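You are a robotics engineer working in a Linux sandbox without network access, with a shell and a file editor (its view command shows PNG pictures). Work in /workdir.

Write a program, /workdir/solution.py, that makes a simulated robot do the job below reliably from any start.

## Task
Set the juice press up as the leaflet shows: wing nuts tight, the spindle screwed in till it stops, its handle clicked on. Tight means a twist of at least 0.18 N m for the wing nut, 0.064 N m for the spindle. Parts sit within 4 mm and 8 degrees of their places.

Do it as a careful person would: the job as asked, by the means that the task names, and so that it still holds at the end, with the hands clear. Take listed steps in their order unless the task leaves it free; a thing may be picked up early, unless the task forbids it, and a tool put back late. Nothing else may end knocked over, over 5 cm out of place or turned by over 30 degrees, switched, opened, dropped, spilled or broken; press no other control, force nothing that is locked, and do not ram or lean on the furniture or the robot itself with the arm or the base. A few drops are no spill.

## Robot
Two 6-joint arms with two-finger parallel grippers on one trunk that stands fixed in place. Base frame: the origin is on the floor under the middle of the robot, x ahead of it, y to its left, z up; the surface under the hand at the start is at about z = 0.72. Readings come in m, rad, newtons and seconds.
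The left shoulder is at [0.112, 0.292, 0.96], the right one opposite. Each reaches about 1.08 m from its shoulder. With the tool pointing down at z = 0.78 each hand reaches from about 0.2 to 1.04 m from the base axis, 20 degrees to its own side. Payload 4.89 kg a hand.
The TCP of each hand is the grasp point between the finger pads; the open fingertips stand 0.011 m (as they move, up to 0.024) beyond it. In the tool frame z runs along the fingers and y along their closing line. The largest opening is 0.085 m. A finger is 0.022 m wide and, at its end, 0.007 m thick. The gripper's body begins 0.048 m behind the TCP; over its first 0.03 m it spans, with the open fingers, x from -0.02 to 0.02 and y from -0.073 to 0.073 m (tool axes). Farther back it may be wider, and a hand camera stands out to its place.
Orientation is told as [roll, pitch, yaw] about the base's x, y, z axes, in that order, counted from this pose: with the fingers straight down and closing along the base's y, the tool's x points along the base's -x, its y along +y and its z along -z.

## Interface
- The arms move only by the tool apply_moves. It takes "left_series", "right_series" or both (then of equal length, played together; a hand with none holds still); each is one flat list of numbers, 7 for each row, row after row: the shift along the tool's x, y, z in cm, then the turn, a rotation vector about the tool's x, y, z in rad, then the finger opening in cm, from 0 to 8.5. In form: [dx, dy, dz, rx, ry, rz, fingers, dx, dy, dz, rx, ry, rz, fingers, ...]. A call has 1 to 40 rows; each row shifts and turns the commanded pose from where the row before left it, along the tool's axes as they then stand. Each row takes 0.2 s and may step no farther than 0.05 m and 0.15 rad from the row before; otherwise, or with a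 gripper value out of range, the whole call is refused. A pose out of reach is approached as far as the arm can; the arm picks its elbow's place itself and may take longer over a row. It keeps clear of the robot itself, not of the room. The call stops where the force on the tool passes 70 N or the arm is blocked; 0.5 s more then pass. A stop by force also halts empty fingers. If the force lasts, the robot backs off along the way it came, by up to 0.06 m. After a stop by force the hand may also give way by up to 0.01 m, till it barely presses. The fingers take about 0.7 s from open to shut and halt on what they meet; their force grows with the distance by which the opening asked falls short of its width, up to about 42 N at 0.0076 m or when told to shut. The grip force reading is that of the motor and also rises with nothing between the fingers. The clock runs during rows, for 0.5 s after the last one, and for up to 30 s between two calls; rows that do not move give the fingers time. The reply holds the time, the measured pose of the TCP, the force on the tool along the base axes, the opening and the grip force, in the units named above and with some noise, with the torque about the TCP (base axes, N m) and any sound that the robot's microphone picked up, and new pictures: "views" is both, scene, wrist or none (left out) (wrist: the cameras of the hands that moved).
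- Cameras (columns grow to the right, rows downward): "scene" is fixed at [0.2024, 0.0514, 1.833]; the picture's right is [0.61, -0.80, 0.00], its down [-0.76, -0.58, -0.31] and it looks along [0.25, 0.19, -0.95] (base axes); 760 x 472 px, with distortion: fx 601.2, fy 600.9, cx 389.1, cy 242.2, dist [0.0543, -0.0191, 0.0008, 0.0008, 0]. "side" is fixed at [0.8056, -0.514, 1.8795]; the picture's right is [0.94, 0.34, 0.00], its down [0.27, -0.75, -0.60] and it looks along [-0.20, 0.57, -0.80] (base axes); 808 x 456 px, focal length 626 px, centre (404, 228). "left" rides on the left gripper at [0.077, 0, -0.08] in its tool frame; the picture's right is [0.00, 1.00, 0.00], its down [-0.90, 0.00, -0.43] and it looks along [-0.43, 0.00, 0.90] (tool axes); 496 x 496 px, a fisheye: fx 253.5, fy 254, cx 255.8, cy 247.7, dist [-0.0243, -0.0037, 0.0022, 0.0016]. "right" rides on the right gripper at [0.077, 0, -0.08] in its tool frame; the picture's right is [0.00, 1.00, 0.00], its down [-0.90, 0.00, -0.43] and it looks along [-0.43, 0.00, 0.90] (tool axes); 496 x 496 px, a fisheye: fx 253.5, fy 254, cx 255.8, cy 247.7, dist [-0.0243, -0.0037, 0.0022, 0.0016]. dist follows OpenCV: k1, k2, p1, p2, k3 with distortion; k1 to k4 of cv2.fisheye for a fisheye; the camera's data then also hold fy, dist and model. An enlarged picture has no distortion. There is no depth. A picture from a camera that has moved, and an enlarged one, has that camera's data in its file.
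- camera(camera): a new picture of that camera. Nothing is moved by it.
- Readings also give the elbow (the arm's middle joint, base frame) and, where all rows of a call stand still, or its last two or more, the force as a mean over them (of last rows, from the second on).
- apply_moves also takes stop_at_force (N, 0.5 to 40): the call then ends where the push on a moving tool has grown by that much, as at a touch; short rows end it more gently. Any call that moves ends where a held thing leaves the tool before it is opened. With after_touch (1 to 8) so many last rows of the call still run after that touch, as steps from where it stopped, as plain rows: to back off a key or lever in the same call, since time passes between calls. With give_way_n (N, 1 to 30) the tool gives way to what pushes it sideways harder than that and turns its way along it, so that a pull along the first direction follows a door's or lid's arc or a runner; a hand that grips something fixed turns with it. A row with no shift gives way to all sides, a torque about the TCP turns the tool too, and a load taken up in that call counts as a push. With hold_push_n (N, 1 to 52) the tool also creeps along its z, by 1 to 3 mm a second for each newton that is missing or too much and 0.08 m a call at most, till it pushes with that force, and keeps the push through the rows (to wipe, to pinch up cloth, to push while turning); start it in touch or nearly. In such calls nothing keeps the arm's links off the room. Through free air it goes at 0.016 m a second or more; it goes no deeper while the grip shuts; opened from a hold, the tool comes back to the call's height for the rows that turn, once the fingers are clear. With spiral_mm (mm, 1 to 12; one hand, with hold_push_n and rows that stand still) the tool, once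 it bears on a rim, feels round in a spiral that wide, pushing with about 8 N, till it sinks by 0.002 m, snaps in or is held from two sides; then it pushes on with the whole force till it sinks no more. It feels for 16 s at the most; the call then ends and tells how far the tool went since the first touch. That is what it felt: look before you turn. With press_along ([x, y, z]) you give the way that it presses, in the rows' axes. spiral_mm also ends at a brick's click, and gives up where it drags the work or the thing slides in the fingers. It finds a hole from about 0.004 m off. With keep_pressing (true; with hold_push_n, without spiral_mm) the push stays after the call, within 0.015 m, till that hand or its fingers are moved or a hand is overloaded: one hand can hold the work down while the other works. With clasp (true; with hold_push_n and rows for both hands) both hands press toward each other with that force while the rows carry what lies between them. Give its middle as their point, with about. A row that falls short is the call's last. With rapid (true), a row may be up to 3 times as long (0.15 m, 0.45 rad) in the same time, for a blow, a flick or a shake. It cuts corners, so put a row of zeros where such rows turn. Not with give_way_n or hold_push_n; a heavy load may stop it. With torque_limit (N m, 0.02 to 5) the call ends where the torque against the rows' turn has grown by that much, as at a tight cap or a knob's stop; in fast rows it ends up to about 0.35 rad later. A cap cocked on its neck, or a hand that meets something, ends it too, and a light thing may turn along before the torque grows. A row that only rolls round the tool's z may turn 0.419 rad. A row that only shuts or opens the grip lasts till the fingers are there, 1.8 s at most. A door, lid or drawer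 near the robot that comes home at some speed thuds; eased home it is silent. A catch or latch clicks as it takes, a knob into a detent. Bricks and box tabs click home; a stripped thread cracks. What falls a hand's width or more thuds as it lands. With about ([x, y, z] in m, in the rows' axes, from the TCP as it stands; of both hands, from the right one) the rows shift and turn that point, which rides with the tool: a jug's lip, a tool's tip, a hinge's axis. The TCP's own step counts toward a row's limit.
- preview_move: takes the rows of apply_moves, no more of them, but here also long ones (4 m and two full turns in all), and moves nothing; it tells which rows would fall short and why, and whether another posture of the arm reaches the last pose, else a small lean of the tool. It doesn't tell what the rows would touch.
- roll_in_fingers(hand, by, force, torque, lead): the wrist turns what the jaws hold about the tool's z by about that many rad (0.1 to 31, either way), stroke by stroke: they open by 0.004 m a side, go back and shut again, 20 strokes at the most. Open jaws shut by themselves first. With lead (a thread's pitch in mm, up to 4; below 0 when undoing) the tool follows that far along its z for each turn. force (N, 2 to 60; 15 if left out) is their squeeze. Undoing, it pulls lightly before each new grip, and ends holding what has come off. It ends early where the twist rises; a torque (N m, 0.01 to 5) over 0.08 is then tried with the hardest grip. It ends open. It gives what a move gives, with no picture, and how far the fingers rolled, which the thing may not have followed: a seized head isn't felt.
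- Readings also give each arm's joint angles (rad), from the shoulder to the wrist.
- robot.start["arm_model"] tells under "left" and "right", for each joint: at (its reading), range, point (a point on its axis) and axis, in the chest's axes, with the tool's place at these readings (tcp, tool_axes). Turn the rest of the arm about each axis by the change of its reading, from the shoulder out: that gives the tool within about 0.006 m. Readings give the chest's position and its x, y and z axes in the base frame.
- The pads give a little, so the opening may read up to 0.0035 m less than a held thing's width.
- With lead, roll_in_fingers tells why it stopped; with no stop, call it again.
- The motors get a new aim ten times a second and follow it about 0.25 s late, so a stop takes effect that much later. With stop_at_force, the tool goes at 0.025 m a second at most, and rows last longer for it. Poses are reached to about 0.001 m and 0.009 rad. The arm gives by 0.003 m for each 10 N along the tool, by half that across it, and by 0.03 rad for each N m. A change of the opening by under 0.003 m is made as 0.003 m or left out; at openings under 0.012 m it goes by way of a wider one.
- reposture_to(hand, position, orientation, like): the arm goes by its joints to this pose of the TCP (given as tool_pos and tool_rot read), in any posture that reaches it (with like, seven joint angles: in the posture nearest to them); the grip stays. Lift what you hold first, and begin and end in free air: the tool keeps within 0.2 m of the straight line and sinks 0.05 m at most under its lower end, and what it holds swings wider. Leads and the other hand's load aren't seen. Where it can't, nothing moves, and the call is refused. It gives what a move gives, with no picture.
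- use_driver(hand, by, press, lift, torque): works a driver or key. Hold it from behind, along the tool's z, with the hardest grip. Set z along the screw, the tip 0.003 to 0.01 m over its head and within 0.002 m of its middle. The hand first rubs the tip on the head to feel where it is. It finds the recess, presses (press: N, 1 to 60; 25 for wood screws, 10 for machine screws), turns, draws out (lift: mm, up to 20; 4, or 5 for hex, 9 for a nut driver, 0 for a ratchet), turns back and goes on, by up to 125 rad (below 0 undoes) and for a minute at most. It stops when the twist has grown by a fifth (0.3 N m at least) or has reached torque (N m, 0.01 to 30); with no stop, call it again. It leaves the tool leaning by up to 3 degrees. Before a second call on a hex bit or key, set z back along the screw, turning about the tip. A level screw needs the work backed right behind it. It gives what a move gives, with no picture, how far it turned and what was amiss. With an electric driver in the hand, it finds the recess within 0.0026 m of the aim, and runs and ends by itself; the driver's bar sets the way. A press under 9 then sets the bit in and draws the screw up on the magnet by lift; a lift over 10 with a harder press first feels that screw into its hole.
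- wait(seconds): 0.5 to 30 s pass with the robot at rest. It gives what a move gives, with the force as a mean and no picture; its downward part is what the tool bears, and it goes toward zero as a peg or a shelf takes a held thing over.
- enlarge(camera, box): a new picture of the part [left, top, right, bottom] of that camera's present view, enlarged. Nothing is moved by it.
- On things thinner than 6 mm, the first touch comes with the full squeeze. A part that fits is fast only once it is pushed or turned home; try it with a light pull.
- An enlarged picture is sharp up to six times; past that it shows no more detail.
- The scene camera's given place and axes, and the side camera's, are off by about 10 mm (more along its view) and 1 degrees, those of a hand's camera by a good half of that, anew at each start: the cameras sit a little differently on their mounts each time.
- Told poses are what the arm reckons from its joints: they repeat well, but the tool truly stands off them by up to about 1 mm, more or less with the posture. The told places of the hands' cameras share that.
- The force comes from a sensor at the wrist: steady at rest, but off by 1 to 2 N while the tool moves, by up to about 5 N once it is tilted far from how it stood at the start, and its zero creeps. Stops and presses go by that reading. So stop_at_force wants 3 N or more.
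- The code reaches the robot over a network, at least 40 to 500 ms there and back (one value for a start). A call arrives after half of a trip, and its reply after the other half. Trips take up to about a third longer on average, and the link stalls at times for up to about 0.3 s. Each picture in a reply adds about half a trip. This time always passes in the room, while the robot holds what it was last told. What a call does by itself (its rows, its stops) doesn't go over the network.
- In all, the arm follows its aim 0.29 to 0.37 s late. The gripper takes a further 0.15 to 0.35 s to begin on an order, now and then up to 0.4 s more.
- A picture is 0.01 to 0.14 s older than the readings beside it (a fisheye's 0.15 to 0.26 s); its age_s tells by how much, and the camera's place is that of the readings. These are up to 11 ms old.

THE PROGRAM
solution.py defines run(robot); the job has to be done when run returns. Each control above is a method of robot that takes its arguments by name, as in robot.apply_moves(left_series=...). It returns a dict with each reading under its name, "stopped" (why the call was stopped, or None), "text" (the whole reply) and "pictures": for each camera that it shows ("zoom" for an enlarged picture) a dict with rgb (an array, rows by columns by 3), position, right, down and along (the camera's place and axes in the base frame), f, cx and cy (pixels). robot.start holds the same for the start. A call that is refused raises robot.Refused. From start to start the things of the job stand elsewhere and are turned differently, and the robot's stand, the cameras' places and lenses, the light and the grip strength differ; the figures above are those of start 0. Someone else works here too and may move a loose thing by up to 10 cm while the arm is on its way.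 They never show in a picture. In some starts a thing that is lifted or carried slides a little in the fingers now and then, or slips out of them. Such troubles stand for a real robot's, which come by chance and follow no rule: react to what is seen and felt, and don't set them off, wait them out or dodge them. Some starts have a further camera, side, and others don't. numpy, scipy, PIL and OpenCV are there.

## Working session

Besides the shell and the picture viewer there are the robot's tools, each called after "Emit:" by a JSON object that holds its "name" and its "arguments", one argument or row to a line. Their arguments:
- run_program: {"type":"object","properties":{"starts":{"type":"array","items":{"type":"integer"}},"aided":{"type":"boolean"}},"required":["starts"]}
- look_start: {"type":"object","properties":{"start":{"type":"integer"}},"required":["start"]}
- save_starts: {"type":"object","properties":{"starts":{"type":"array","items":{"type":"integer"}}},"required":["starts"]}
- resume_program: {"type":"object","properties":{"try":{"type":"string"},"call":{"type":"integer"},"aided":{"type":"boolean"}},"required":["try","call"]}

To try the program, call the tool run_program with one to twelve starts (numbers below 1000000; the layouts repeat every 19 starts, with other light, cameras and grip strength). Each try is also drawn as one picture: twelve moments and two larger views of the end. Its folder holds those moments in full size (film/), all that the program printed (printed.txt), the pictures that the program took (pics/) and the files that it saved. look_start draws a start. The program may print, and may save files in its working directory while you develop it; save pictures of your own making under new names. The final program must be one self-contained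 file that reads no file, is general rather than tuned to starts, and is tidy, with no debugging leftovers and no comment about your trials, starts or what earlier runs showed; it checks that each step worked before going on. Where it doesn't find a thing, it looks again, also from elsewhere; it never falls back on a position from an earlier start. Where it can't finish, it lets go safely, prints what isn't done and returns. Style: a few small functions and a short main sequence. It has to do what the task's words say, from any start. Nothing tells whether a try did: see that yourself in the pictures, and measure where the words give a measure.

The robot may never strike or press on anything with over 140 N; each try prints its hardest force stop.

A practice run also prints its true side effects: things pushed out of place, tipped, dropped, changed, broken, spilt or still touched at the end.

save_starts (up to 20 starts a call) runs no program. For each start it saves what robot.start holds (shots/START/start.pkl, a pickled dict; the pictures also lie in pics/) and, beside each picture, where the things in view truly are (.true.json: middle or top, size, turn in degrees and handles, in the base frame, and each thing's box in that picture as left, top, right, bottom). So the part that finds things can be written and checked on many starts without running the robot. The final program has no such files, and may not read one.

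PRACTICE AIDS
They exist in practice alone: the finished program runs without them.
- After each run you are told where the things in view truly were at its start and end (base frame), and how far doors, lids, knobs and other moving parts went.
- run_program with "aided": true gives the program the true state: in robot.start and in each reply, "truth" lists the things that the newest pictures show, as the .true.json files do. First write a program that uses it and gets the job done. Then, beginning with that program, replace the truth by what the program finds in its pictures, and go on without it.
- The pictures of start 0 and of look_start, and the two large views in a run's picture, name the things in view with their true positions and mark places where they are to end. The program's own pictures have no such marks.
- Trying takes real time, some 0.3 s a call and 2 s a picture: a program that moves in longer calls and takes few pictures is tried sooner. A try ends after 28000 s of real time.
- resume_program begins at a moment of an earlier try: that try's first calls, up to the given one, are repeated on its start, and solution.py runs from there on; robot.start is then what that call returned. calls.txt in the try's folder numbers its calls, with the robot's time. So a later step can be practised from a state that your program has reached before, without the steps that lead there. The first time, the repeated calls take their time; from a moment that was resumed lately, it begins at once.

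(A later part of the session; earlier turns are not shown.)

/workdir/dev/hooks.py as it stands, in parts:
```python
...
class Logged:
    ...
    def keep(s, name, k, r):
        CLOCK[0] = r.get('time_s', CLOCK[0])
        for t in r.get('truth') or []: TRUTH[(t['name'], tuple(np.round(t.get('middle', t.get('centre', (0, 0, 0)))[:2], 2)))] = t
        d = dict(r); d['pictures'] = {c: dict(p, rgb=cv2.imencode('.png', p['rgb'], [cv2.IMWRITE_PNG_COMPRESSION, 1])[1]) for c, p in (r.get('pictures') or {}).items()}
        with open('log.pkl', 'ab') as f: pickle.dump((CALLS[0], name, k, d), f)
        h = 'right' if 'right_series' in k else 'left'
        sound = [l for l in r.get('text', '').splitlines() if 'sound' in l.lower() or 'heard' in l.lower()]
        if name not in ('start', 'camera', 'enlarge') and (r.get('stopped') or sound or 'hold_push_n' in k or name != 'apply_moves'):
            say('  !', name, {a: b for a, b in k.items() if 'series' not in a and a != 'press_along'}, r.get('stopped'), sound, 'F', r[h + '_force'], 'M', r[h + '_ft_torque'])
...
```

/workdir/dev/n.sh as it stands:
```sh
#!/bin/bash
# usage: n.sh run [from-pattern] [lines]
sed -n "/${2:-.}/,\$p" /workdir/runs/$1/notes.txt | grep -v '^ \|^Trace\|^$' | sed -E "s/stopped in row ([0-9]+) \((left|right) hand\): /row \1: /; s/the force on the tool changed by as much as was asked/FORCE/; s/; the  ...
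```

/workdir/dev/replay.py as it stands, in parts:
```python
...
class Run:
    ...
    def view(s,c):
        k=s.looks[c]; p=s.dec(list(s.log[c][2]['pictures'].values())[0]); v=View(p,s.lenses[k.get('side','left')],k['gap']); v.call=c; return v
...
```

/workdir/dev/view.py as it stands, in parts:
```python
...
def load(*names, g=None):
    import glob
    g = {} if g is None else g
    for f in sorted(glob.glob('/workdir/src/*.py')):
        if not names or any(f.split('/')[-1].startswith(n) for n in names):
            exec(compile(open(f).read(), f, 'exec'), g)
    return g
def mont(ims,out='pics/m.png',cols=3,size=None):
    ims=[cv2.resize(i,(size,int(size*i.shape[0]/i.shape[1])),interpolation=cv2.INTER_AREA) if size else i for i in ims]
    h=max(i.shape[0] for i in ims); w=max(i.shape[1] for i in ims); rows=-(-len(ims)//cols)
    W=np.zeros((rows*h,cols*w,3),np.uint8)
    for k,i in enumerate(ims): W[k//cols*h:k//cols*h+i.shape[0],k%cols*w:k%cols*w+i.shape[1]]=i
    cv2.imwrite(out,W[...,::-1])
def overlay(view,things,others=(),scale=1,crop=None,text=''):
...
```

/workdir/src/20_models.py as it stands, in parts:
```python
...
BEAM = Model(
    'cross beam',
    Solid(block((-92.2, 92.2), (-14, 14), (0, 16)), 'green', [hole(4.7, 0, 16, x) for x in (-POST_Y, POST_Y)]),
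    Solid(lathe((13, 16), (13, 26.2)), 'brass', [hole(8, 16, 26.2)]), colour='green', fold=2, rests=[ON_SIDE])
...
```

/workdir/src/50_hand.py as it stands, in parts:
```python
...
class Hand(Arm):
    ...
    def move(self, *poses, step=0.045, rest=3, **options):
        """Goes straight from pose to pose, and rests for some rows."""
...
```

```bash
cd /workdir; for s in 37 46 48; do echo == $s; grep -n "DROPPED" runs/022_start$s/notes.txt | tail -1; W=150 dev/n.sh 022_start$s 'DROPPED cross beam' 14; done
```

```text
== 37
65:[152 324s]    DROPPED cross beam <113.6,-273.4,235.9 l22.9 y7> 6 23 thud
[152 324s]    DROPPED cross beam <113.6,-273.4,235.9 l22.9 y7> 6 23 thud
[153 325s]    carry TROUBLE the arm did not arrive: dropped on purpose
[161 339s]   find cross beam <120.1,-248.0,23.5 l89.3 y6> 0.499
[161 339s]   approach None <120.1,-248.0,23.5 l89.3 y6> 0.499 lean 13
[161 339s]   put_aside False cross beam <120.1,-248.0,23.5 l89.3 y6>
[161 339s]   fit_on TROUBLE the cross beam cannot be reached
[167 353s]   find cross beam <121.0,-249.5,21.2 l84.4 y6> 0.473
[167 353s]   approach None <121.0,-249.5,21.2 l84.4 y6> 0.473 lean 13
[167 353s]   put_aside False cross beam <121.0,-249.5,21.2 l84.4 y6>
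[167 353s]   fit_on TROUBLE the cross beam cannot be reached
[185 389s]  take_stock <-7.5,-240.8,0.0 l0.0 y0> cpu 23s
[189 418s]   find cross beam <120.7,-247.7,21.7 l90.8 y6> 0.079
[189 418s]   approach None <120.7,-247.7,21.7 l90.8 y6> 0.079 lean 7
[189 418s]   put_aside False cross beam <120.7,-247.7,21.7 l90.8 y6>
== 46
70:[163 365s]     DROPPED handle <-0.1,-144.0,231.2 l0.6 y27> 6 34 thud
[140 309s]    DROPPED cross beam <9.4,-28.2,273.5 l0.3 y-67> 27 33 thud
[141 311s]    carry TROUBLE the arm did not arrive: dropped on purpose
[149 328s]   find cross beam <122.7,-148.9,10.6 l25.1 y120> 0.658
[149 328s]   approach None <122.7,-148.9,10.6 l25.1 y120> 0.658 lean 13
[149 328s]   put_aside False cross beam <122.7,-148.9,10.6 l25.1 y120>
[153 340s]    find handle <-0.1,-145.0,7.7 l0.0 y28> 0.737
[155 350s]    approach Grip(w26 c0.5 tilt12) <-0.3,-144.9,8.1 l0.0 y28> 0.718 lean 12
[160 359s]    close_on gap 25.1 F [0.0,0.6,1.2] off [-0.0,0.5,0.4]
[162 362s]    hold <-0.6,-144.0,28.0 l0.3 y27> moved [0.7,-0.7,0.2] [-0.1,-0.2,0.1] 0.703 gap 25.1 F [-0.1,0.1,-1.2]
[163 365s]       ! {} None [heard: thud] F [0.1,0.3,-0.8] M [-0.03,0.0,-0.04]
[163 365s]     DROPPED handle <-0.1,-144.0,231.2 l0.6 y27> 6 34 thud
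[164 366s]     carry TROUBLE the arm did not arrive: dropped on purpose
[184 400s]  take_stock <-8.0,-240.7,-0.2 l0.0 y-0> cpu 18s
[188 424s]   find cross beam <121.5,-147.4,13.9 l25.2 y121> 0.7
== 48
71:[192 426s]     DROPPED handle <-256.0,10.6,204.5 l0.4 y8> 21 29 thud
[137 308s]    DROPPED cross beam <11.0,-29.8,274.2 l3.5 y-43> 23 32 thud
[138 310s]    carry TROUBLE the arm did not arrive: dropped on purpose
[178 395s]    search cross beam <-27.6,-78.7,-1.2 l118.7 y0> cpu 23s
[178 395s]   find cross beam <-27.6,-78.7,-1.2 l118.7 y0> 0.824 cpu 27s
[178 395s]   approach None <-27.6,-78.7,-1.2 l118.7 y0> 0.824 lean 7
[178 395s]   put_aside False cross beam <-27.6,-78.7,-1.2 l118.7 y0>
[182 402s]    find handle <-5.7,-138.9,8.5 l0.0 y132> 0.782
[184 408s]    approach Grip(w26 c0.0 tilt0) <-5.7,-138.6,8.4 l0.0 y132> 0.582 lean 0
[189 417s]    close_on gap 25.2 F [0.6,-0.4,-0.4] off [1.0,0.2,0.0]
[191 420s]    hold <-6.0,-137.9,28.0 l1.3 y133> moved [-0.4,-0.5,-0.1] [0.1,-1.3,-0.6] 0.633 gap 25.2 F [-0.3,-0.5,-1.1]
[192 426s]       ! {} None [heard: thud] F [0.8,-0.4,-0.9] M [0.04,0.14,-0.02]
[192 426s]     DROPPED handle <-256.0,10.6,204.5 l0.4 y8> 21 29 thud
[193 427s]     carry TROUBLE the arm did not arrive: dropped on purpose
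[249 540s]   search washer <-130.3,-245.1,18.0 l0.7 y-0>
```

```bash
cd /workdir; export OMP_NUM_THREADS=1 OPENBLAS_NUM_THREADS=1; cat dev/view.py | head -60; cat > /tmp/a.py <<'E'
exec(open('/workdir/dev/replay.py').read())
ims=[]
for s,c in ((37,161),(46,149),(48,178)):
    R=Run(f'022_start{s}')
    cs=[k for k in R.looks if k<=c][-2:]
    cell=R.cell(c,True)
    for k in cs:
        v=R.view(k); ims.append(overlay(v,[(BEAM,cell.parts[2].T)]) if k==cs[-1] else v.rgb)
mont([ims[i] for i in (0,2,4,1,3,5)],3,420)
E
python /tmp/a.py
```

```text
import numpy as np, cv2
def load(*names, g=None):
    import glob
    g = {} if g is None else g
    for f in sorted(glob.glob('/workdir/src/*.py')):
        if not names or any(f.split('/')[-1].startswith(n) for n in names):
            exec(compile(open(f).read(), f, 'exec'), g)
    return g
def mont(ims,out='pics/m.png',cols=3,size=None):
    ims=[cv2.resize(i,(size,int(size*i.shape[0]/i.shape[1])),interpolation=cv2.INTER_AREA) if size else i for i in ims]
    h=max(i.shape[0] for i in ims); w=max(i.shape[1] for i in ims); rows=-(-len(ims)//cols)
    W=np.zeros((rows*h,cols*w,3),np.uint8)
    for k,i in enumerate(ims): W[k//cols*h:k//cols*h+i.shape[0],k%cols*w:k%cols*w+i.shape[1]]=i
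    cv2.imwrite(out,W[...,::-1])
def overlay(view,things,others=(),scale=1,crop=None,text=''):
    im=cv2.resize(view.rgb,None,fx=scale,fy=scale,interpolation=cv2.INTER_CUBIC); alluv=[]
    for m,T in things:
        k,sil=m.seen_edges(T,view.eye,[o for o in others if o[0] is not m])
        P=m.edges[k,:3]@T[:3,:3].T+T[:3,3]
        uv=(view.project(P)+.5)*scale-.5; alluv.append(uv)
        for (u,v),s in zip(uv,sil):
            if abs(u)<5000 and abs(v)<5000: cv2.circle(im,(int(round(u*16)),int(round(v*16))),16,(0,255,255) if s else (255,0,255),-1,cv2.LINE_AA,4)
    if crop and len(np.vstack(alluv)):
        uv=np.vstack(alluv); c=(uv.min(0)+uv.max(0))/2; w=max((uv.max(0)-uv.min(0)).max()*.6,20)
        s=crop/2/w; im=cv2.warpAffine(im,np.array([[s,0,crop/2-s*c[0]],[0,s,crop/2-s*c[1]]]),(crop,crop),flags=cv2.INTER_LINEAR)
    if text: cv2.putText(im,text,(3,14),0,.45,(255,255,0),1,cv2.LINE_AA)
    return imTraceback (most recent call last):
  File "/tmp/a.py", line 9, in <module>
    mont([ims[i] for i in (0,2,4,1,3,5)],3,420)
    ~~~~^^^^^^^^^^^^^^^^^^^^^^^^^^^^^^^^^^^^^^^
  File "/workdir/dev/view.py", line 14, in mont
    cv2.imwrite(out,W[...,::-1])
    ~~~~~~~~~~~^^^^^^^^^^^^^^^^^
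cv2.error: OpenCV(4.12.0) :-1: error: (-5:Bad argument) in function 'imwrite'
> Overload resolution failed:
>  - Expected 'filename' to be a str or path-like object
>  - Expected 'filename' to be a str or path-like object
```

```bash
cd /workdir; export OMP_NUM_THREADS=1 OPENBLAS_NUM_THREADS=1; sed -i 's/,3,420)/,cols=3,size=420)/' /tmp/a.py; python /tmp/a.py
```

```text
(no output)
```

View /workdir/pics/m.png

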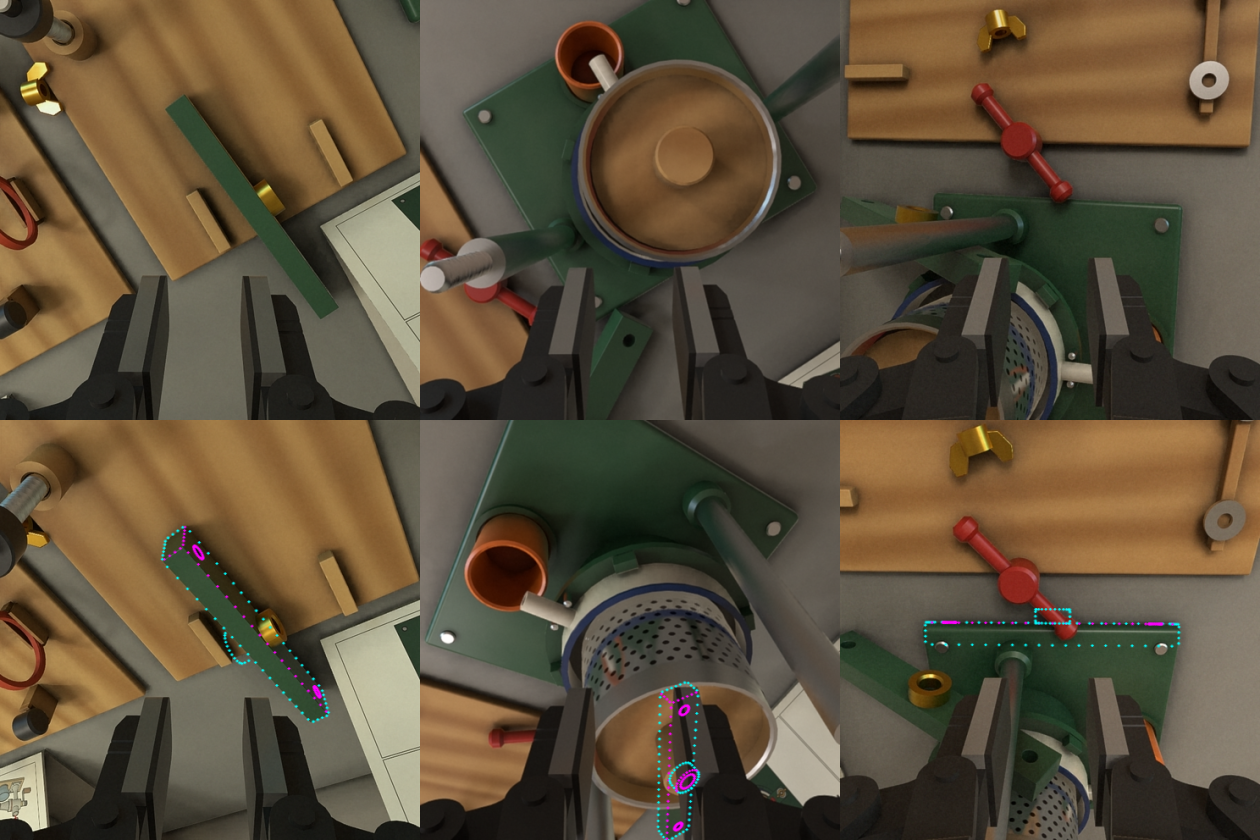

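```bash
cd /workdir; for s in 41 43 44; do echo == $s;  W=170 dev/n.sh 022_start$s 'DROPPED spindle' 16; done; cat runs/022_start43/printed.txt | tail -12
```

```text
== 41
[746 1531s]    DROPPED spindle <-0.6,0.7,235.7 l0.1 y90> 20 21 None
[747 1532s]    carry TROUBLE the arm did not arrive: dropped on purpose
[754 1548s]      ! {} row 7: the force on the tool passed its limit at 102 N (the readings are from after the stop)[] F [3.9,0.3,-1.4] M [-0.28,-0.25,-0.12]
[754 1548s]    find TROUBLE the arm did not arrive: row 7: the force on the tool passed its limit at 102 N (the readings are from after the stop)
[796 1633s]    search spindle <2.8,5.2,161.4 l6.7 y1> cpu 14s
[796 1633s]   find spindle <2.8,5.2,161.4 l6.7 y1> 0.632 cpu 18s
[796 1633s]   approach None <2.8,5.2,161.4 l6.7 y1> 0.632 lean 6
[796 1633s]   put_aside False spindle <2.8,5.2,161.4 l6.7 y1>
[796 1633s]   fit_on TROUBLE the spindle cannot be reached
[814 1668s]  take_stock <-6.5,-241.8,-0.4 l0.0 y-0>
[818 1676s]   find spindle <2.9,6.4,161.4 l7.2 y2> 0.737
[818 1676s]   approach None <2.9,6.4,161.4 l7.2 y2> 0.737 lean 6
[818 1676s]   put_aside False spindle <2.9,6.4,161.4 l7.2 y2>
[818 1676s]   fit_on TROUBLE the spindle cannot be reached
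[824 1685s]   find spindle <3.8,5.7,161.6 l7.0 y1> 0.722
[824 1685s]   approach None <3.8,5.7,161.6 l7.0 y1> 0.722 lean 6
== 43
[492 1171s]    DROPPED spindle <-22.9,-179.4,265.9 l0.4 y56> 13 26 thud
[493 1173s]    carry TROUBLE the arm did not arrive: dropped on purpose
[509 1209s]    search spindle <42.5,4.5,45.9 l85.1 y-88>
[509 1209s]   find spindle <42.5,4.5,45.9 l85.1 y-88> 0.465 cpu 8s
[509 1209s]   approach None <42.5,4.5,45.9 l85.1 y-88> 0.465 lean 13
[509 1209s]   put_aside False spindle <42.5,4.5,45.9 l85.1 y-88>
[509 1209s]   fit_on TROUBLE the spindle cannot be reached
[619 1458s]     search TROUBLE the spindle was not found
[637 1494s]  take_stock <-7.5,-240.2,-0.4 l0.0 y0>
[737 1722s]     search TROUBLE the spindle was not found
[835 1936s]     search TROUBLE the spindle was not found
[937 2158s]     search TROUBLE there is no free place to look from
[955 2196s]  take_stock <-7.5,-240.3,-0.3 l0.0 y0>
[955 2196s]    find TROUBLE there is no free place to look from
[957 2206s]    find TROUBLE there is no free place to look from
[957 2206s]  do TROUBLE the spindle could not be fitted
== 44
[809 1813s]    DROPPED spindle <-22.3,-82.9,266.5 l0.5 y96> 18 26 thud
[810 1815s]    carry TROUBLE the arm did not arrive: dropped on purpose
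[918 2018s]     search TROUBLE the spindle was not found
[1016 2205s]     search TROUBLE the spindle was not found
[1034 2236s]  take_stock <-9.0,-240.7,-0.2 l0.0 y-0>
[1078 2327s]    search spindle <42.1,-190.3,-10.1 l0.9 y-0> cpu 13s
[1078 2327s]   find spindle <42.1,-190.3,-10.1 l0.9 y-0> 0.528 cpu 13s
[1078 2327s]   approach None <42.1,-190.3,-10.1 l0.9 y-0> 0.528 lean 13
[1078 2327s]   put_aside False spindle <42.1,-190.3,-10.1 l0.9 y-0>
[1078 2327s]   fit_on TROUBLE the spindle cannot be reached
[1188 2540s]     search TROUBLE there is no free place to look from
[1190 2546s]    find TROUBLE there is no free place to look from
[1208 2576s]  take_stock <-9.0,-240.7,-0.2 l0.0 y-0>
[1208 2576s]    find TROUBLE there is no free place to look from
[1210 2585s]    find TROUBLE there is no free place to look from
[1210 2585s]  do TROUBLE the spindle could not be fitted
wing nut, attempt 1: the arm did not arrive: dropped on purpose
wing nut, attempt 2: the wing nut is not in the hand
spindle, attempt 1: the arm did not arrive: dropped on purpose
spindle, attempt 2: the spindle is not in the hand
spindle, attempt 3: the spindle cannot be reached
spindle, attempt 4: the spindle was not found
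spindle, attempt 5: the spindle was not found
spindle, attempt 6: the spindle was not found
spindle, attempt 7: there is no free place to look from
spindle, attempt 8: there is no free place to look from
spindle, attempt 9: there is no free place to look from
Stopped: the spindle could not be fitted. Not fitted: spindle, handle
```

```bash
cd /workdir; export OMP_NUM_THREADS=1 OPENBLAS_NUM_THREADS=1; cat > /tmp/a.py <<'E'
exec(open('/workdir/dev/replay.py').read())
ims=[]
for s,cs in ((41,(747,754,796)),(43,(493,499,509)),(44,(810,816,830))):
    R=Run(f'022_start{s}')
    print(s,[k for k in R.looks if cs[0]-2<=k<=cs[-1]+2])
    for c in cs:
        k=min([k for k in R.looks if k>=c]); ims.append(overlay(R.view(k),[],text=f'{s} {k}'))
mont(ims,cols=3,size=400)
E
python /tmp/a.py
```

```text
41 [745, 749, 753, 758, 760, 762, 764, 766, 768, 770, 772, 774, 776, 778, 780, 782, 784, 786, 788, 790, 792, 794, 796]
43 [491, 495, 499, 501, 503, 505, 507, 509]
44 [808, 812, 816, 818, 820, 822, 824, 826, 828, 830, 832]
```

View /workdir/pics/m.png

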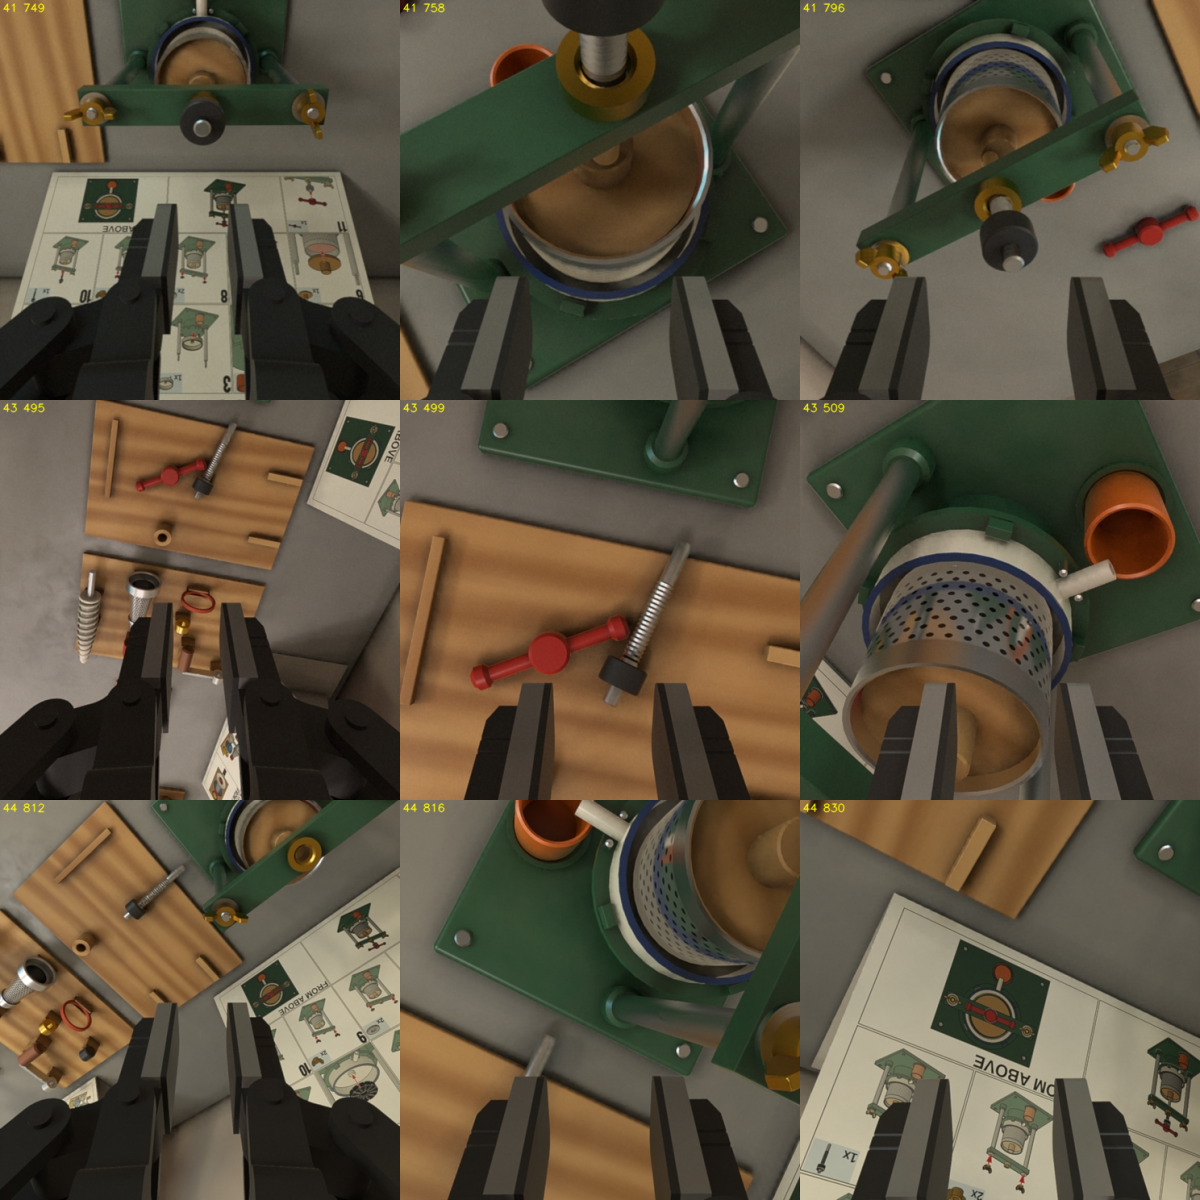

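```bash
cd /workdir; for d in runs/01[789]_* runs/021_*; do if grep -q "is not in the hand" $d/notes.txt 2>/dev/null; then echo "== $d"; grep -B4 -A3 "is not in the hand" $d/notes.txt | sed -E "s/stopped in row ([0-9]+) \((left|right) hand\): /row \1: /; s/apply_moves //; s/'//g; s/, /,/g; s/ +/ /g" | cut -c1-130 | grep -v "approach\|close_on" | head -8; fi; done
```

```text
(no output)
```

```bash
cd /workdir; for d in runs/01[789]_* runs/021_*; do if grep -q "heard: thud\|leaves\|left the" $d/notes.txt 2>/dev/null; then echo "== $d"; grep -B1 -A3 "heard: thud\|left the" $d/notes.txt | sed -E "s/stopped in row ([0-9]+) \((left|right) hand\): /row \1: /; s/apply_moves //; s/'//g; s/, /,/g; s/ +/ /g" | cut -c1-150 | grep -v "approach\|close_on" | head -6; fi; done
```

```text
== runs/017_start0
[55 138s] hold <4.5,-0.5,74.4 l11.2 y-21> moved [1.9,3.9,10.0] [-6.7,6.2,21.3] 0.635 gap 2.9 F [-0.4,-0.4,-0.8]
[56 140s] ! {} row 6: the held thing left the tool; the commanded pose is now the measured one [] F [-0.3,-1.1,0.9] M [0.18,-0.11,-0.01]
[56 140s] carry TROUBLE the arm did not arrive: row 6: the held thing left the tool; the commanded pose is now the measured one
[100 228s] search TROUBLE the pan was not found
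[134 298s] search TROUBLE the pan was not found
[168 368s] search TROUBLE the pan was not found
== runs/017_start12
[197 448s] ! {stop_at_force: 20} row 6: the held thing left the tool; the commanded pose is now the measured one [] F [3.0,-0.5,0.5] M [0.05,0.39,0.03
[197 448s] fit_on TROUBLE the washer did not come free
[205 462s] find washer <-140.3,-249.0,13.6 l25.8 y0> 0.963
== runs/018_start0
[329 707s] hold <-249.0,55.4,20.9 l1.6 y2> moved [0.7,1.5,0.2] [-1.3,-0.9,-0.4] 0.752 gap 4.5 F [0.1,-0.4,-4.5]
[330 710s] ! {} row 8: the held thing left the tool; the commanded pose is now the measured one [heard: thud] F [-0.3,-0.3,0.0] M [0.03,-0.04,0.0]
[330 710s] carry TROUBLE the arm did not arrive: row 8: the held thing left the tool; the commanded pose is now the measured one
[346 737s] search basket <-243.1,52.3,-0.2 l0.0 y0>
[346 737s] find basket <-243.1,52.3,-0.2 l0.0 y0> 0.651
== runs/019_start21
[135 271s] hold <-274.3,62.7,19.8 l0.3 y-1> moved [-0.5,-1.8,-0.3] [0.1,-0.1,1.0] 0.687 gap 3.5 F [-0.1,-0.4,-3.8]
[136 273s] ! {} row 6: the held thing left the tool; the commanded pose is now the measured one [] F [-0.1,-0.1,-0.1] M [-0.03,0.0,0.02]
[136 273s] carry TROUBLE the arm did not arrive: row 6: the held thing left the tool; the commanded pose is now the measured one
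[144 286s] find basket <-281.6,36.0,-0.1 l0.0 y2> 0.55
== runs/019_start29
[198 437s] hold <-93.3,235.9,21.1 l0.5 y2> moved [-0.8,-0.1,0.1] [-0.0,0.5,-0.0] 0.67 gap 23.7 F [-0.6,0.1,1.2]
[199 441s] ! {} row 11: the held thing left the tool; the commanded pose is now the measured one [heard: thud] F [-0.7,0.5,1.6] M [-0.09,-0.09,-0.01]
[199 441s] carry TROUBLE the arm did not arrive: row 11: the held thing left the tool; the commanded pose is now the measured one
[215 463s] search pressing plate <-186.9,132.2,0.5 l0.0 y2>
[215 463s] find pressing plate <-186.9,132.2,0.5 l0.0 y2> 0.682
== runs/021_start20
[195 520s] hold <-129.9,-179.7,37.1 l0.7 y-0> moved [-0.0,0.5,0.0] [-0.1,0.1,0.0] 0.665 gap 24.1 F [-0.5,1.0,1.1]
[196 525s] ! {} row 14: the held thing left the tool; the commanded pose is now the measured one [heard: thud] F [-0.1,0.5,0.9] M [-0.08,-0.05,-0.01]
[196 525s] carry TROUBLE the arm did not arrive: row 14: the held thing left the tool; the commanded pose is now the measured one
[292 748s] search TROUBLE the washer was not found
[354 892s] search TROUBLE the washer was not found
[376 958s] take_stock <-7.5,-240.6,-0.1 l0.0 y0> cpu 16s
== runs/021_start35
[75 184s] hold <-18.5,164.3,20.5 l0.5 y6> moved [-0.5,-1.0,0.2] [0.5,-0.2,-1.4] 0.678 gap 3.6 F [0.5,0.0,-2.2]
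[76 186s] ! {} row 5: the held thing left the tool; the commanded pose is now the measured one [] F [0.0,0.4,-0.2] M [-0.07,0.01,-0.02]
[76 186s] carry TROUBLE the arm did not arrive: row 5: the held thing left the tool; the commanded pose is now the measured one
[84 200s] find pan <-4.5,163.4,0.2 l0.0 y6> 0.618
```

```bash
cd /workdir; W=170 dev/n.sh 022_start38 'DROPPED basket' 22; echo; W=170 dev/n.sh 022_start39 'DROPPED drain' 60 | grep -v "hold\|close_on\|release\|lower\|FORCE" | head -30
```

```text
[115 243s]    DROPPED basket <-123.1,28.4,129.2 l0.8 y-17> 7 13 thud
[116 244s]    carry TROUBLE the arm did not arrive: dropped on purpose
[156 306s]    search basket <-139.9,9.9,29.0 l41.0 y5>
[156 306s]   find basket <-139.9,9.9,29.0 l41.0 y5> 0.676
[156 306s]   approach None <-139.9,9.9,29.0 l41.0 y5> 0.676 lean 7
[167 350s]    calibrate right [0.575,0.262,0.72] 0.492 [-0.648,-0.058,1.609]
[168 353s]     find TROUBLE the arm did not arrive: None
[175 368s]   find basket <-141.4,12.0,25.4 l38.2 y5> 0.815
[175 368s]   approach None <-141.4,12.0,25.4 l38.2 y5> 0.815 lean 7
[177 406s]     find TROUBLE the arm did not arrive: None
[182 418s]    ! {} row 10: the force on the tool passed its limit at 70 N (the readings are from after the stop) (hand on the other arm)[] F [-1.0,-0.5,0.5] M [0.0,-0.07,
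[184 421s]    ! {stop_at_force: 15} row 7: FORCE (hand on the other arm)[] F [1.1,1.4,-0.8] M [-0.25,0.11,0.02]
[190 432s]   find basket <-141.5,11.7,25.9 l38.3 y5> 0.825
[190 432s]   approach None <-141.5,11.7,25.9 l38.3 y5> 0.825 lean 6
[194 472s]     find TROUBLE the arm did not arrive: None
[201 484s]   find basket <-141.5,11.8,25.9 l38.2 y5> 0.788
[201 484s]   approach None <-141.5,11.8,25.9 l38.2 y5> 0.788 lean 6
[206 525s]     find TROUBLE the arm did not arrive: None
[212 535s]    ! {} row 10: the force on the tool passed its limit at 70 N (the readings are from after the stop) (hand on the other arm)[] F [-0.5,-0.7,-2.1] M [0.0,-0.28
[220 549s]   find basket <-141.3,11.9,26.1 l38.5 y6> 0.804
[220 549s]   approach None <-141.3,11.9,26.1 l38.5 y6> 0.804 lean 6
[225 590s]     find TROUBLE the arm did not arrive: None

[76 180s]    DROPPED drain disc <-53.6,-141.6,208.8 l0.2 y-24> 9 32 thud
[77 181s]    carry TROUBLE the arm did not arrive: dropped on purpose
[85 194s]   find drain disc <-36.3,-144.0,3.2 l12.1 y0> 0.563
[85 194s]   approach None <-36.3,-144.0,3.2 l12.1 y0> 0.563 lean 13
[85 194s]   put_aside False drain disc <-36.3,-144.0,3.2 l12.1 y0>
[89 210s]    find washer <-129.9,-179.8,17.5 l1.3 y-0> 0.769
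[91 218s]    approach Grip(w24 c0.5 tilt0) <-129.7,-179.7,17.6 l1.1 y-1> 0.828 lean 1
[104 240s]   find drain disc <-40.7,-146.6,8.1 l0.0 y-1> 0.63
[106 246s]   approach Grip(w60 c0.0 tilt0) <-40.6,-146.6,8.1 l0.0 y-0> 0.636 lean 0
[115 266s]   carry <0.8,-0.6,66.0 l0.0 y-105> 0.756 lean 0
[120 277s]   confirm drain disc <0.7,-1.2,65.4 l0.4 y-105> 0.664
[120 277s] do DONE drain disc cpu 27s
[124 284s]   find basket <-230.0,31.8,0.2 l0.0 y-0> 0.723
[126 287s]   approach Grip(w4 c0.0 tilt0) <-230.1,31.9,0.4 l0.0 y0> 0.714 lean 0
[134 302s]    DROPPED basket <-229.2,32.6,130.4 l0.3 y-0> 4 19 None
[135 304s]    carry TROUBLE the arm did not arrive: dropped on purpose
[143 317s]   find basket <-227.0,31.3,0.0 l0.0 y-0> 0.703
[145 321s]   approach Grip(w4 c0.0 tilt0) <-227.1,31.3,0.5 l0.0 y-1> 0.686 lean 0
[154 340s]   carry <0.9,0.2,71.3 l0.0 y120> 0.749 lean 0
[159 350s]   confirm basket <1.3,-0.1,71.8 l0.4 y120> 0.9
[159 350s] do DONE basket
[163 359s]   find pressing plate <-62.0,206.0,-0.0 l0.0 y2> 0.676
[165 362s]   approach Grip(w24 c0.0 tilt0) <-61.9,206.1,0.0 l0.0 y1> 0.675 lean 0
[174 382s]   carry <1.6,-0.1,129.6 l0.0 y-60> 0.765 lean 1
[179 392s]   confirm pressing plate <1.4,-0.5,129.0 l0.6 y-60> 0.76
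[179 392s] do DONE pressing plate
[183 401s]   find cross beam <82.8,-297.4,15.2 l31.2 y172> 0.712
[185 407s]   approach Grip(w26 c2.5 tilt12) <82.9,-297.3,15.6 l31.3 y172> 0.625 lean 19
[194 426s]   carry <0.2,-0.3,196.0 l0.0 y90> 0.452 lean 11
[199 439s]   confirm cross beam <0.1,0.2,194.6 l0.2 y90> 0.649
```

```bash
cd /workdir; export OMP_NUM_THREADS=1 OPENBLAS_NUM_THREADS=1; cat > /tmp/a.py <<'E'
exec(open('/workdir/dev/replay.py').read())
R=Run('022_start38')
print(R.F[:3,3], R.start['left_tool_pos'])
for c in list(range(156,170))+list(range(175,186)):
    n,k,r=R.log[c]
    if 'left_tool_pos' in r:
        h=[x for x in k if 'series' in x][0]
        print(c,h[:5],len(k[h])//7,'L',r['left_tool_pos'],'R',r['right_tool_pos'],np.round(r['right_tool_rot'],2),r['stopped'] and r['stopped'][:40])
print(R.log[168][2]['text'][:900])
E
python /tmp/a.py
```

```text
[0.57 0.26 0.72] [0.3867, 0.4688, 1.144]
157 left_ 11 L [0.4001, 0.3631, 1.2004] R [0.3999, -0.48, 1.1995] [0. 0. 0.] None
158 right 20 L [0.4, 0.3633, 1.2004] R [0.4224, 0.2387, 0.9936] [ 0.   -0.34  0.17] None
160 right 8 L [0.4001, 0.363, 1.2004] R [0.4569, 0.0775, 1.0603] [0.  0.  0.7] None
162 right 10 L [0.4001, 0.3631, 1.2004] R [0.5544, 0.1283, 0.9935] [ 0.   -0.34  1.57] None
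164 right 10 L [0.4, 0.3632, 1.2004] R [0.6122, 0.1548, 1.0256] [0.   0.01 2.44] None
168 right 10 L [0.3999, 0.3633, 1.2003] R [0.4929, 0.2316, 0.9963] [-0.    0.24  2.44] None
169 right 2 L [0.4, 0.3631, 1.2004] R [0.4932, 0.2313, 0.9965] [-0.    0.24  2.44] None
176 left_ 9 L [0.4001, 0.3621, 1.2006] R [0.4076, -0.4885, 1.16] [ 0.07  0.08 -0.  ] None
177 right 21 L [0.3999, 0.3621, 1.2007] R [0.4391, 0.2868, 1.0004] [0.05 0.5  0.01] None
178 right 2 L [0.3999, 0.362, 1.2007] R [0.4392, 0.2867, 1.0005] [0.05 0.5  0.01] None
179 right 11 L [0.3999, 0.362, 1.2007] R [0.4406, 0.2842, 1.0408] [0.05 0.5  0.01] None
180 right 21 L [0.3999, 0.362, 1.2007] R [0.5047, 0.3149, 1.0656] [ 0.17  0.14 -1.56] None
182 right 15 L [0.3945, 0.3589, 1.2131] R [0.4237, 0.345, 1.0515] [-0.01  0.34 -0.53] stopped in row 10 (left hand): the force
183 right 2 L [0.3954, 0.3597, 1.2109] R [0.4275, 0.3457, 1.0413] [-0.03  0.34 -0.55] None
184 right 11 L [0.3965, 0.361, 1.2163] R [0.4299, 0.3483, 1.0584] [-0.02  0.33 -0.54] stopped in row 7 (right hand): the force
185 right 22 L [0.3966, 0.3609, 1.2163] R [0.3987, -0.4801, 1.2015] [-0.    0.01 -0.  ] None
time_s: 353.0
left_tool_pos: [0.3999, 0.3633, 1.2003]
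left_tool_rot: [0.002, 0.0, 0.0]
left_force: [0.4, -0.5, 0.2]
left_ft_torque: [0.09, 0.05, -0.01]
left_finger_gap: 0.006
left_finger_force: 0.1
left_joint angles: [-0.232, -0.396, 0.0, 1.735, 1.339, 1.573, -0.232]
left_elbow: [-0.0979, 0.3758, 1.3521]
right_tool_pos: [0.4929, 0.2316, 0.9963]
right_tool_rot: [-0.002, 0.239, 2.435]
right_force: [0.1, -0.7, -0.1]
right_ft_torque: [0.11, -0.01, -0.02]
right_finger_gap: 0.0852
right_finger_force: 0.0
right_joint angles: [0.887, 0.749, 0.0, 0.925, 1.669, 1.81, -1.548]
right_elbow: [0.2371, -0.192, 1.2718]
right hand out of reach, approached as far as the arm can: row 4 (row 4: the arm would meet the other arm; short by 0.012 m and 0.017 rad)
right joints allow a turn about the tool's z of: [4.538, -1.396]
chest position: [-0.0002, -0.0, 0.9599]
chest axes: [[1.0, 0.0001, 0.0], [-0.0001, 1.0
```

```bash
cd /workdir
python - <<'E'
import json,glob
f=sorted(glob.glob('/workdir/shots/3/**/*scene*.true.json',recursive=True))[0]
d=json.load(open(f))
for t in (d if isinstance(d,list) else d['things']): print(json.dumps(t)[:260])
E
cat dev/stock.py; cat dev/build.py
```

```text
{"name": "juice beaker", "centre": [0.491, 0.372, 0.741], "size": [0.044, 0.043, 0.042], "yaw": -82.0, "tilt": 0, "foot_top_z": [0.72, 0.762], "box": [329, 290, 352, 312]}
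{"name": "juice pan", "centre": [0.718, 0.438, 0.732], "size": [0.107, 0.134, 0.024], "yaw": 83.0, "tilt": 0, "foot_top_z": [0.72, 0.744], "box": [239, 193, 292, 255]}
{"name": "drain disc", "centre": [0.401, -0.04, 0.725], "size": [0.059, 0.059, 0.01], "yaw": -136.0, "tilt": 0, "foot_top_z": [0.72, 0.73], "box": [519, 231, 549, 259]}
{"name": "press basket", "centre": [0.382, 0.423, 0.757], "size": [0.086, 0.086, 0.075], "yaw": 160.0, "tilt": 0, "foot_top_z": [0.72, 0.795], "box": [319, 339, 366, 386]}
{"name": "pressing plate", "centre": [0.541, 0.52, 0.736], "size": [0.078, 0.078, 0.032], "yaw": -94.0, "tilt": 0, "foot_top_z": [0.72, 0.752], "box": [247, 296, 287, 335]}
{"name": "cross beam", "centre": [0.498, 0.076, 0.747], "size": [0.184, 0.028, 0.026], "yaw": -10.0, "tilt": 9, "foot_top_z": [0.72, 0.773], "box": [443, 186, 486, 273]}
{"name": "washer", "centre": [0.545, 0.082, 0.739], "size": [0.023, 0.023, 0.003], "yaw": -90.0, "tilt": 8, "foot_top_z": [0.736, 0.742], "box": [445, 207, 452, 219]}
{"name": "washer", "centre": [0.545, 0.017, 0.738], "size": [0.023, 0.023, 0.003], "yaw": -90.0, "tilt": 0, "foot_top_z": [0.737, 0.74], "box": [471, 192, 477, 204]}
{"name": "wing nut", "centre": [0.877, -0.019, 0.728], "size": [0.038, 0.016, 0.021], "yaw": 22.0, "tilt": 90, "foot_top_z": [0.72, 0.736], "box": [408, 58, 424, 73]}
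{"name": "wing nut", "centre": [0.797, 0.213, 0.728], "size": [0.038, 0.016, 0.021], "yaw": -93.0, "tilt": 90, "foot_top_z": [0.72, 0.736], "box": [333, 137, 349, 151]}
{"name": "spindle", "centre": [0.635, -0.043, 0.784], "size": [0.027, 0.027, 0.113], "yaw": -90.0, "tilt": 0, "foot_top_z": [0.728, 0.841], "box": [478, 128, 494, 149]}
{"name": "press handle", "centre": [0.453, 0.21, 0.729], "size": [0.104, 0.025, 0.018], "yaw": 90.0, "tilt": 0, "foot_top_z": [0.72, 0.738], "box": [396, 265, 441, 294]}
{"name": "parts board", "centre": [0.668, 0.022, 0.74], "size": [0.2, 0.305, 0.04], "yaw": -90.0, "tilt": 0, "foot_top_z": [0.72, 0.76], "box": [372, 76, 517, 235]}
exec(open('/workdir/dev/replay.py').read())
import re
NAMES={'juice beaker':'beaker','juice pan':'pan','press basket':'basket','press handle':'handle'}
def survey_views(R):
    cal=R.get('calibrate')[0][0]; return cal,[R.view(c) for c in sorted(R.looks) if c<=cal][-10:-2]
def stock(name):
    R=Run(name); cal,views=survey_views(R); cell=R.cell(cal,True); cell.frame.T=R.F
    for p in cell.parts[1:]: p.T=None
    final={}
    for c,t,k in R.rec:
        pass
    out=[]
    for p in cell.parts[1:]:
        p.T,sc=spot(cell,p,views,put(R.F,-.11*X),.38); out.append((p,sc))
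    return R,cell,views,out
import sys, glob
src=''.join(open(f).read() for f in sorted(glob.glob('/workdir/src/*.py'))).rstrip('\n')+'\n'
for f in sys.argv[1:]: src+='\n\n'+open(f).read()
compile(src,'solution.py','exec'); open('/workdir/solution.py','w').write(src); print(src.count('\n'),'lines')
```

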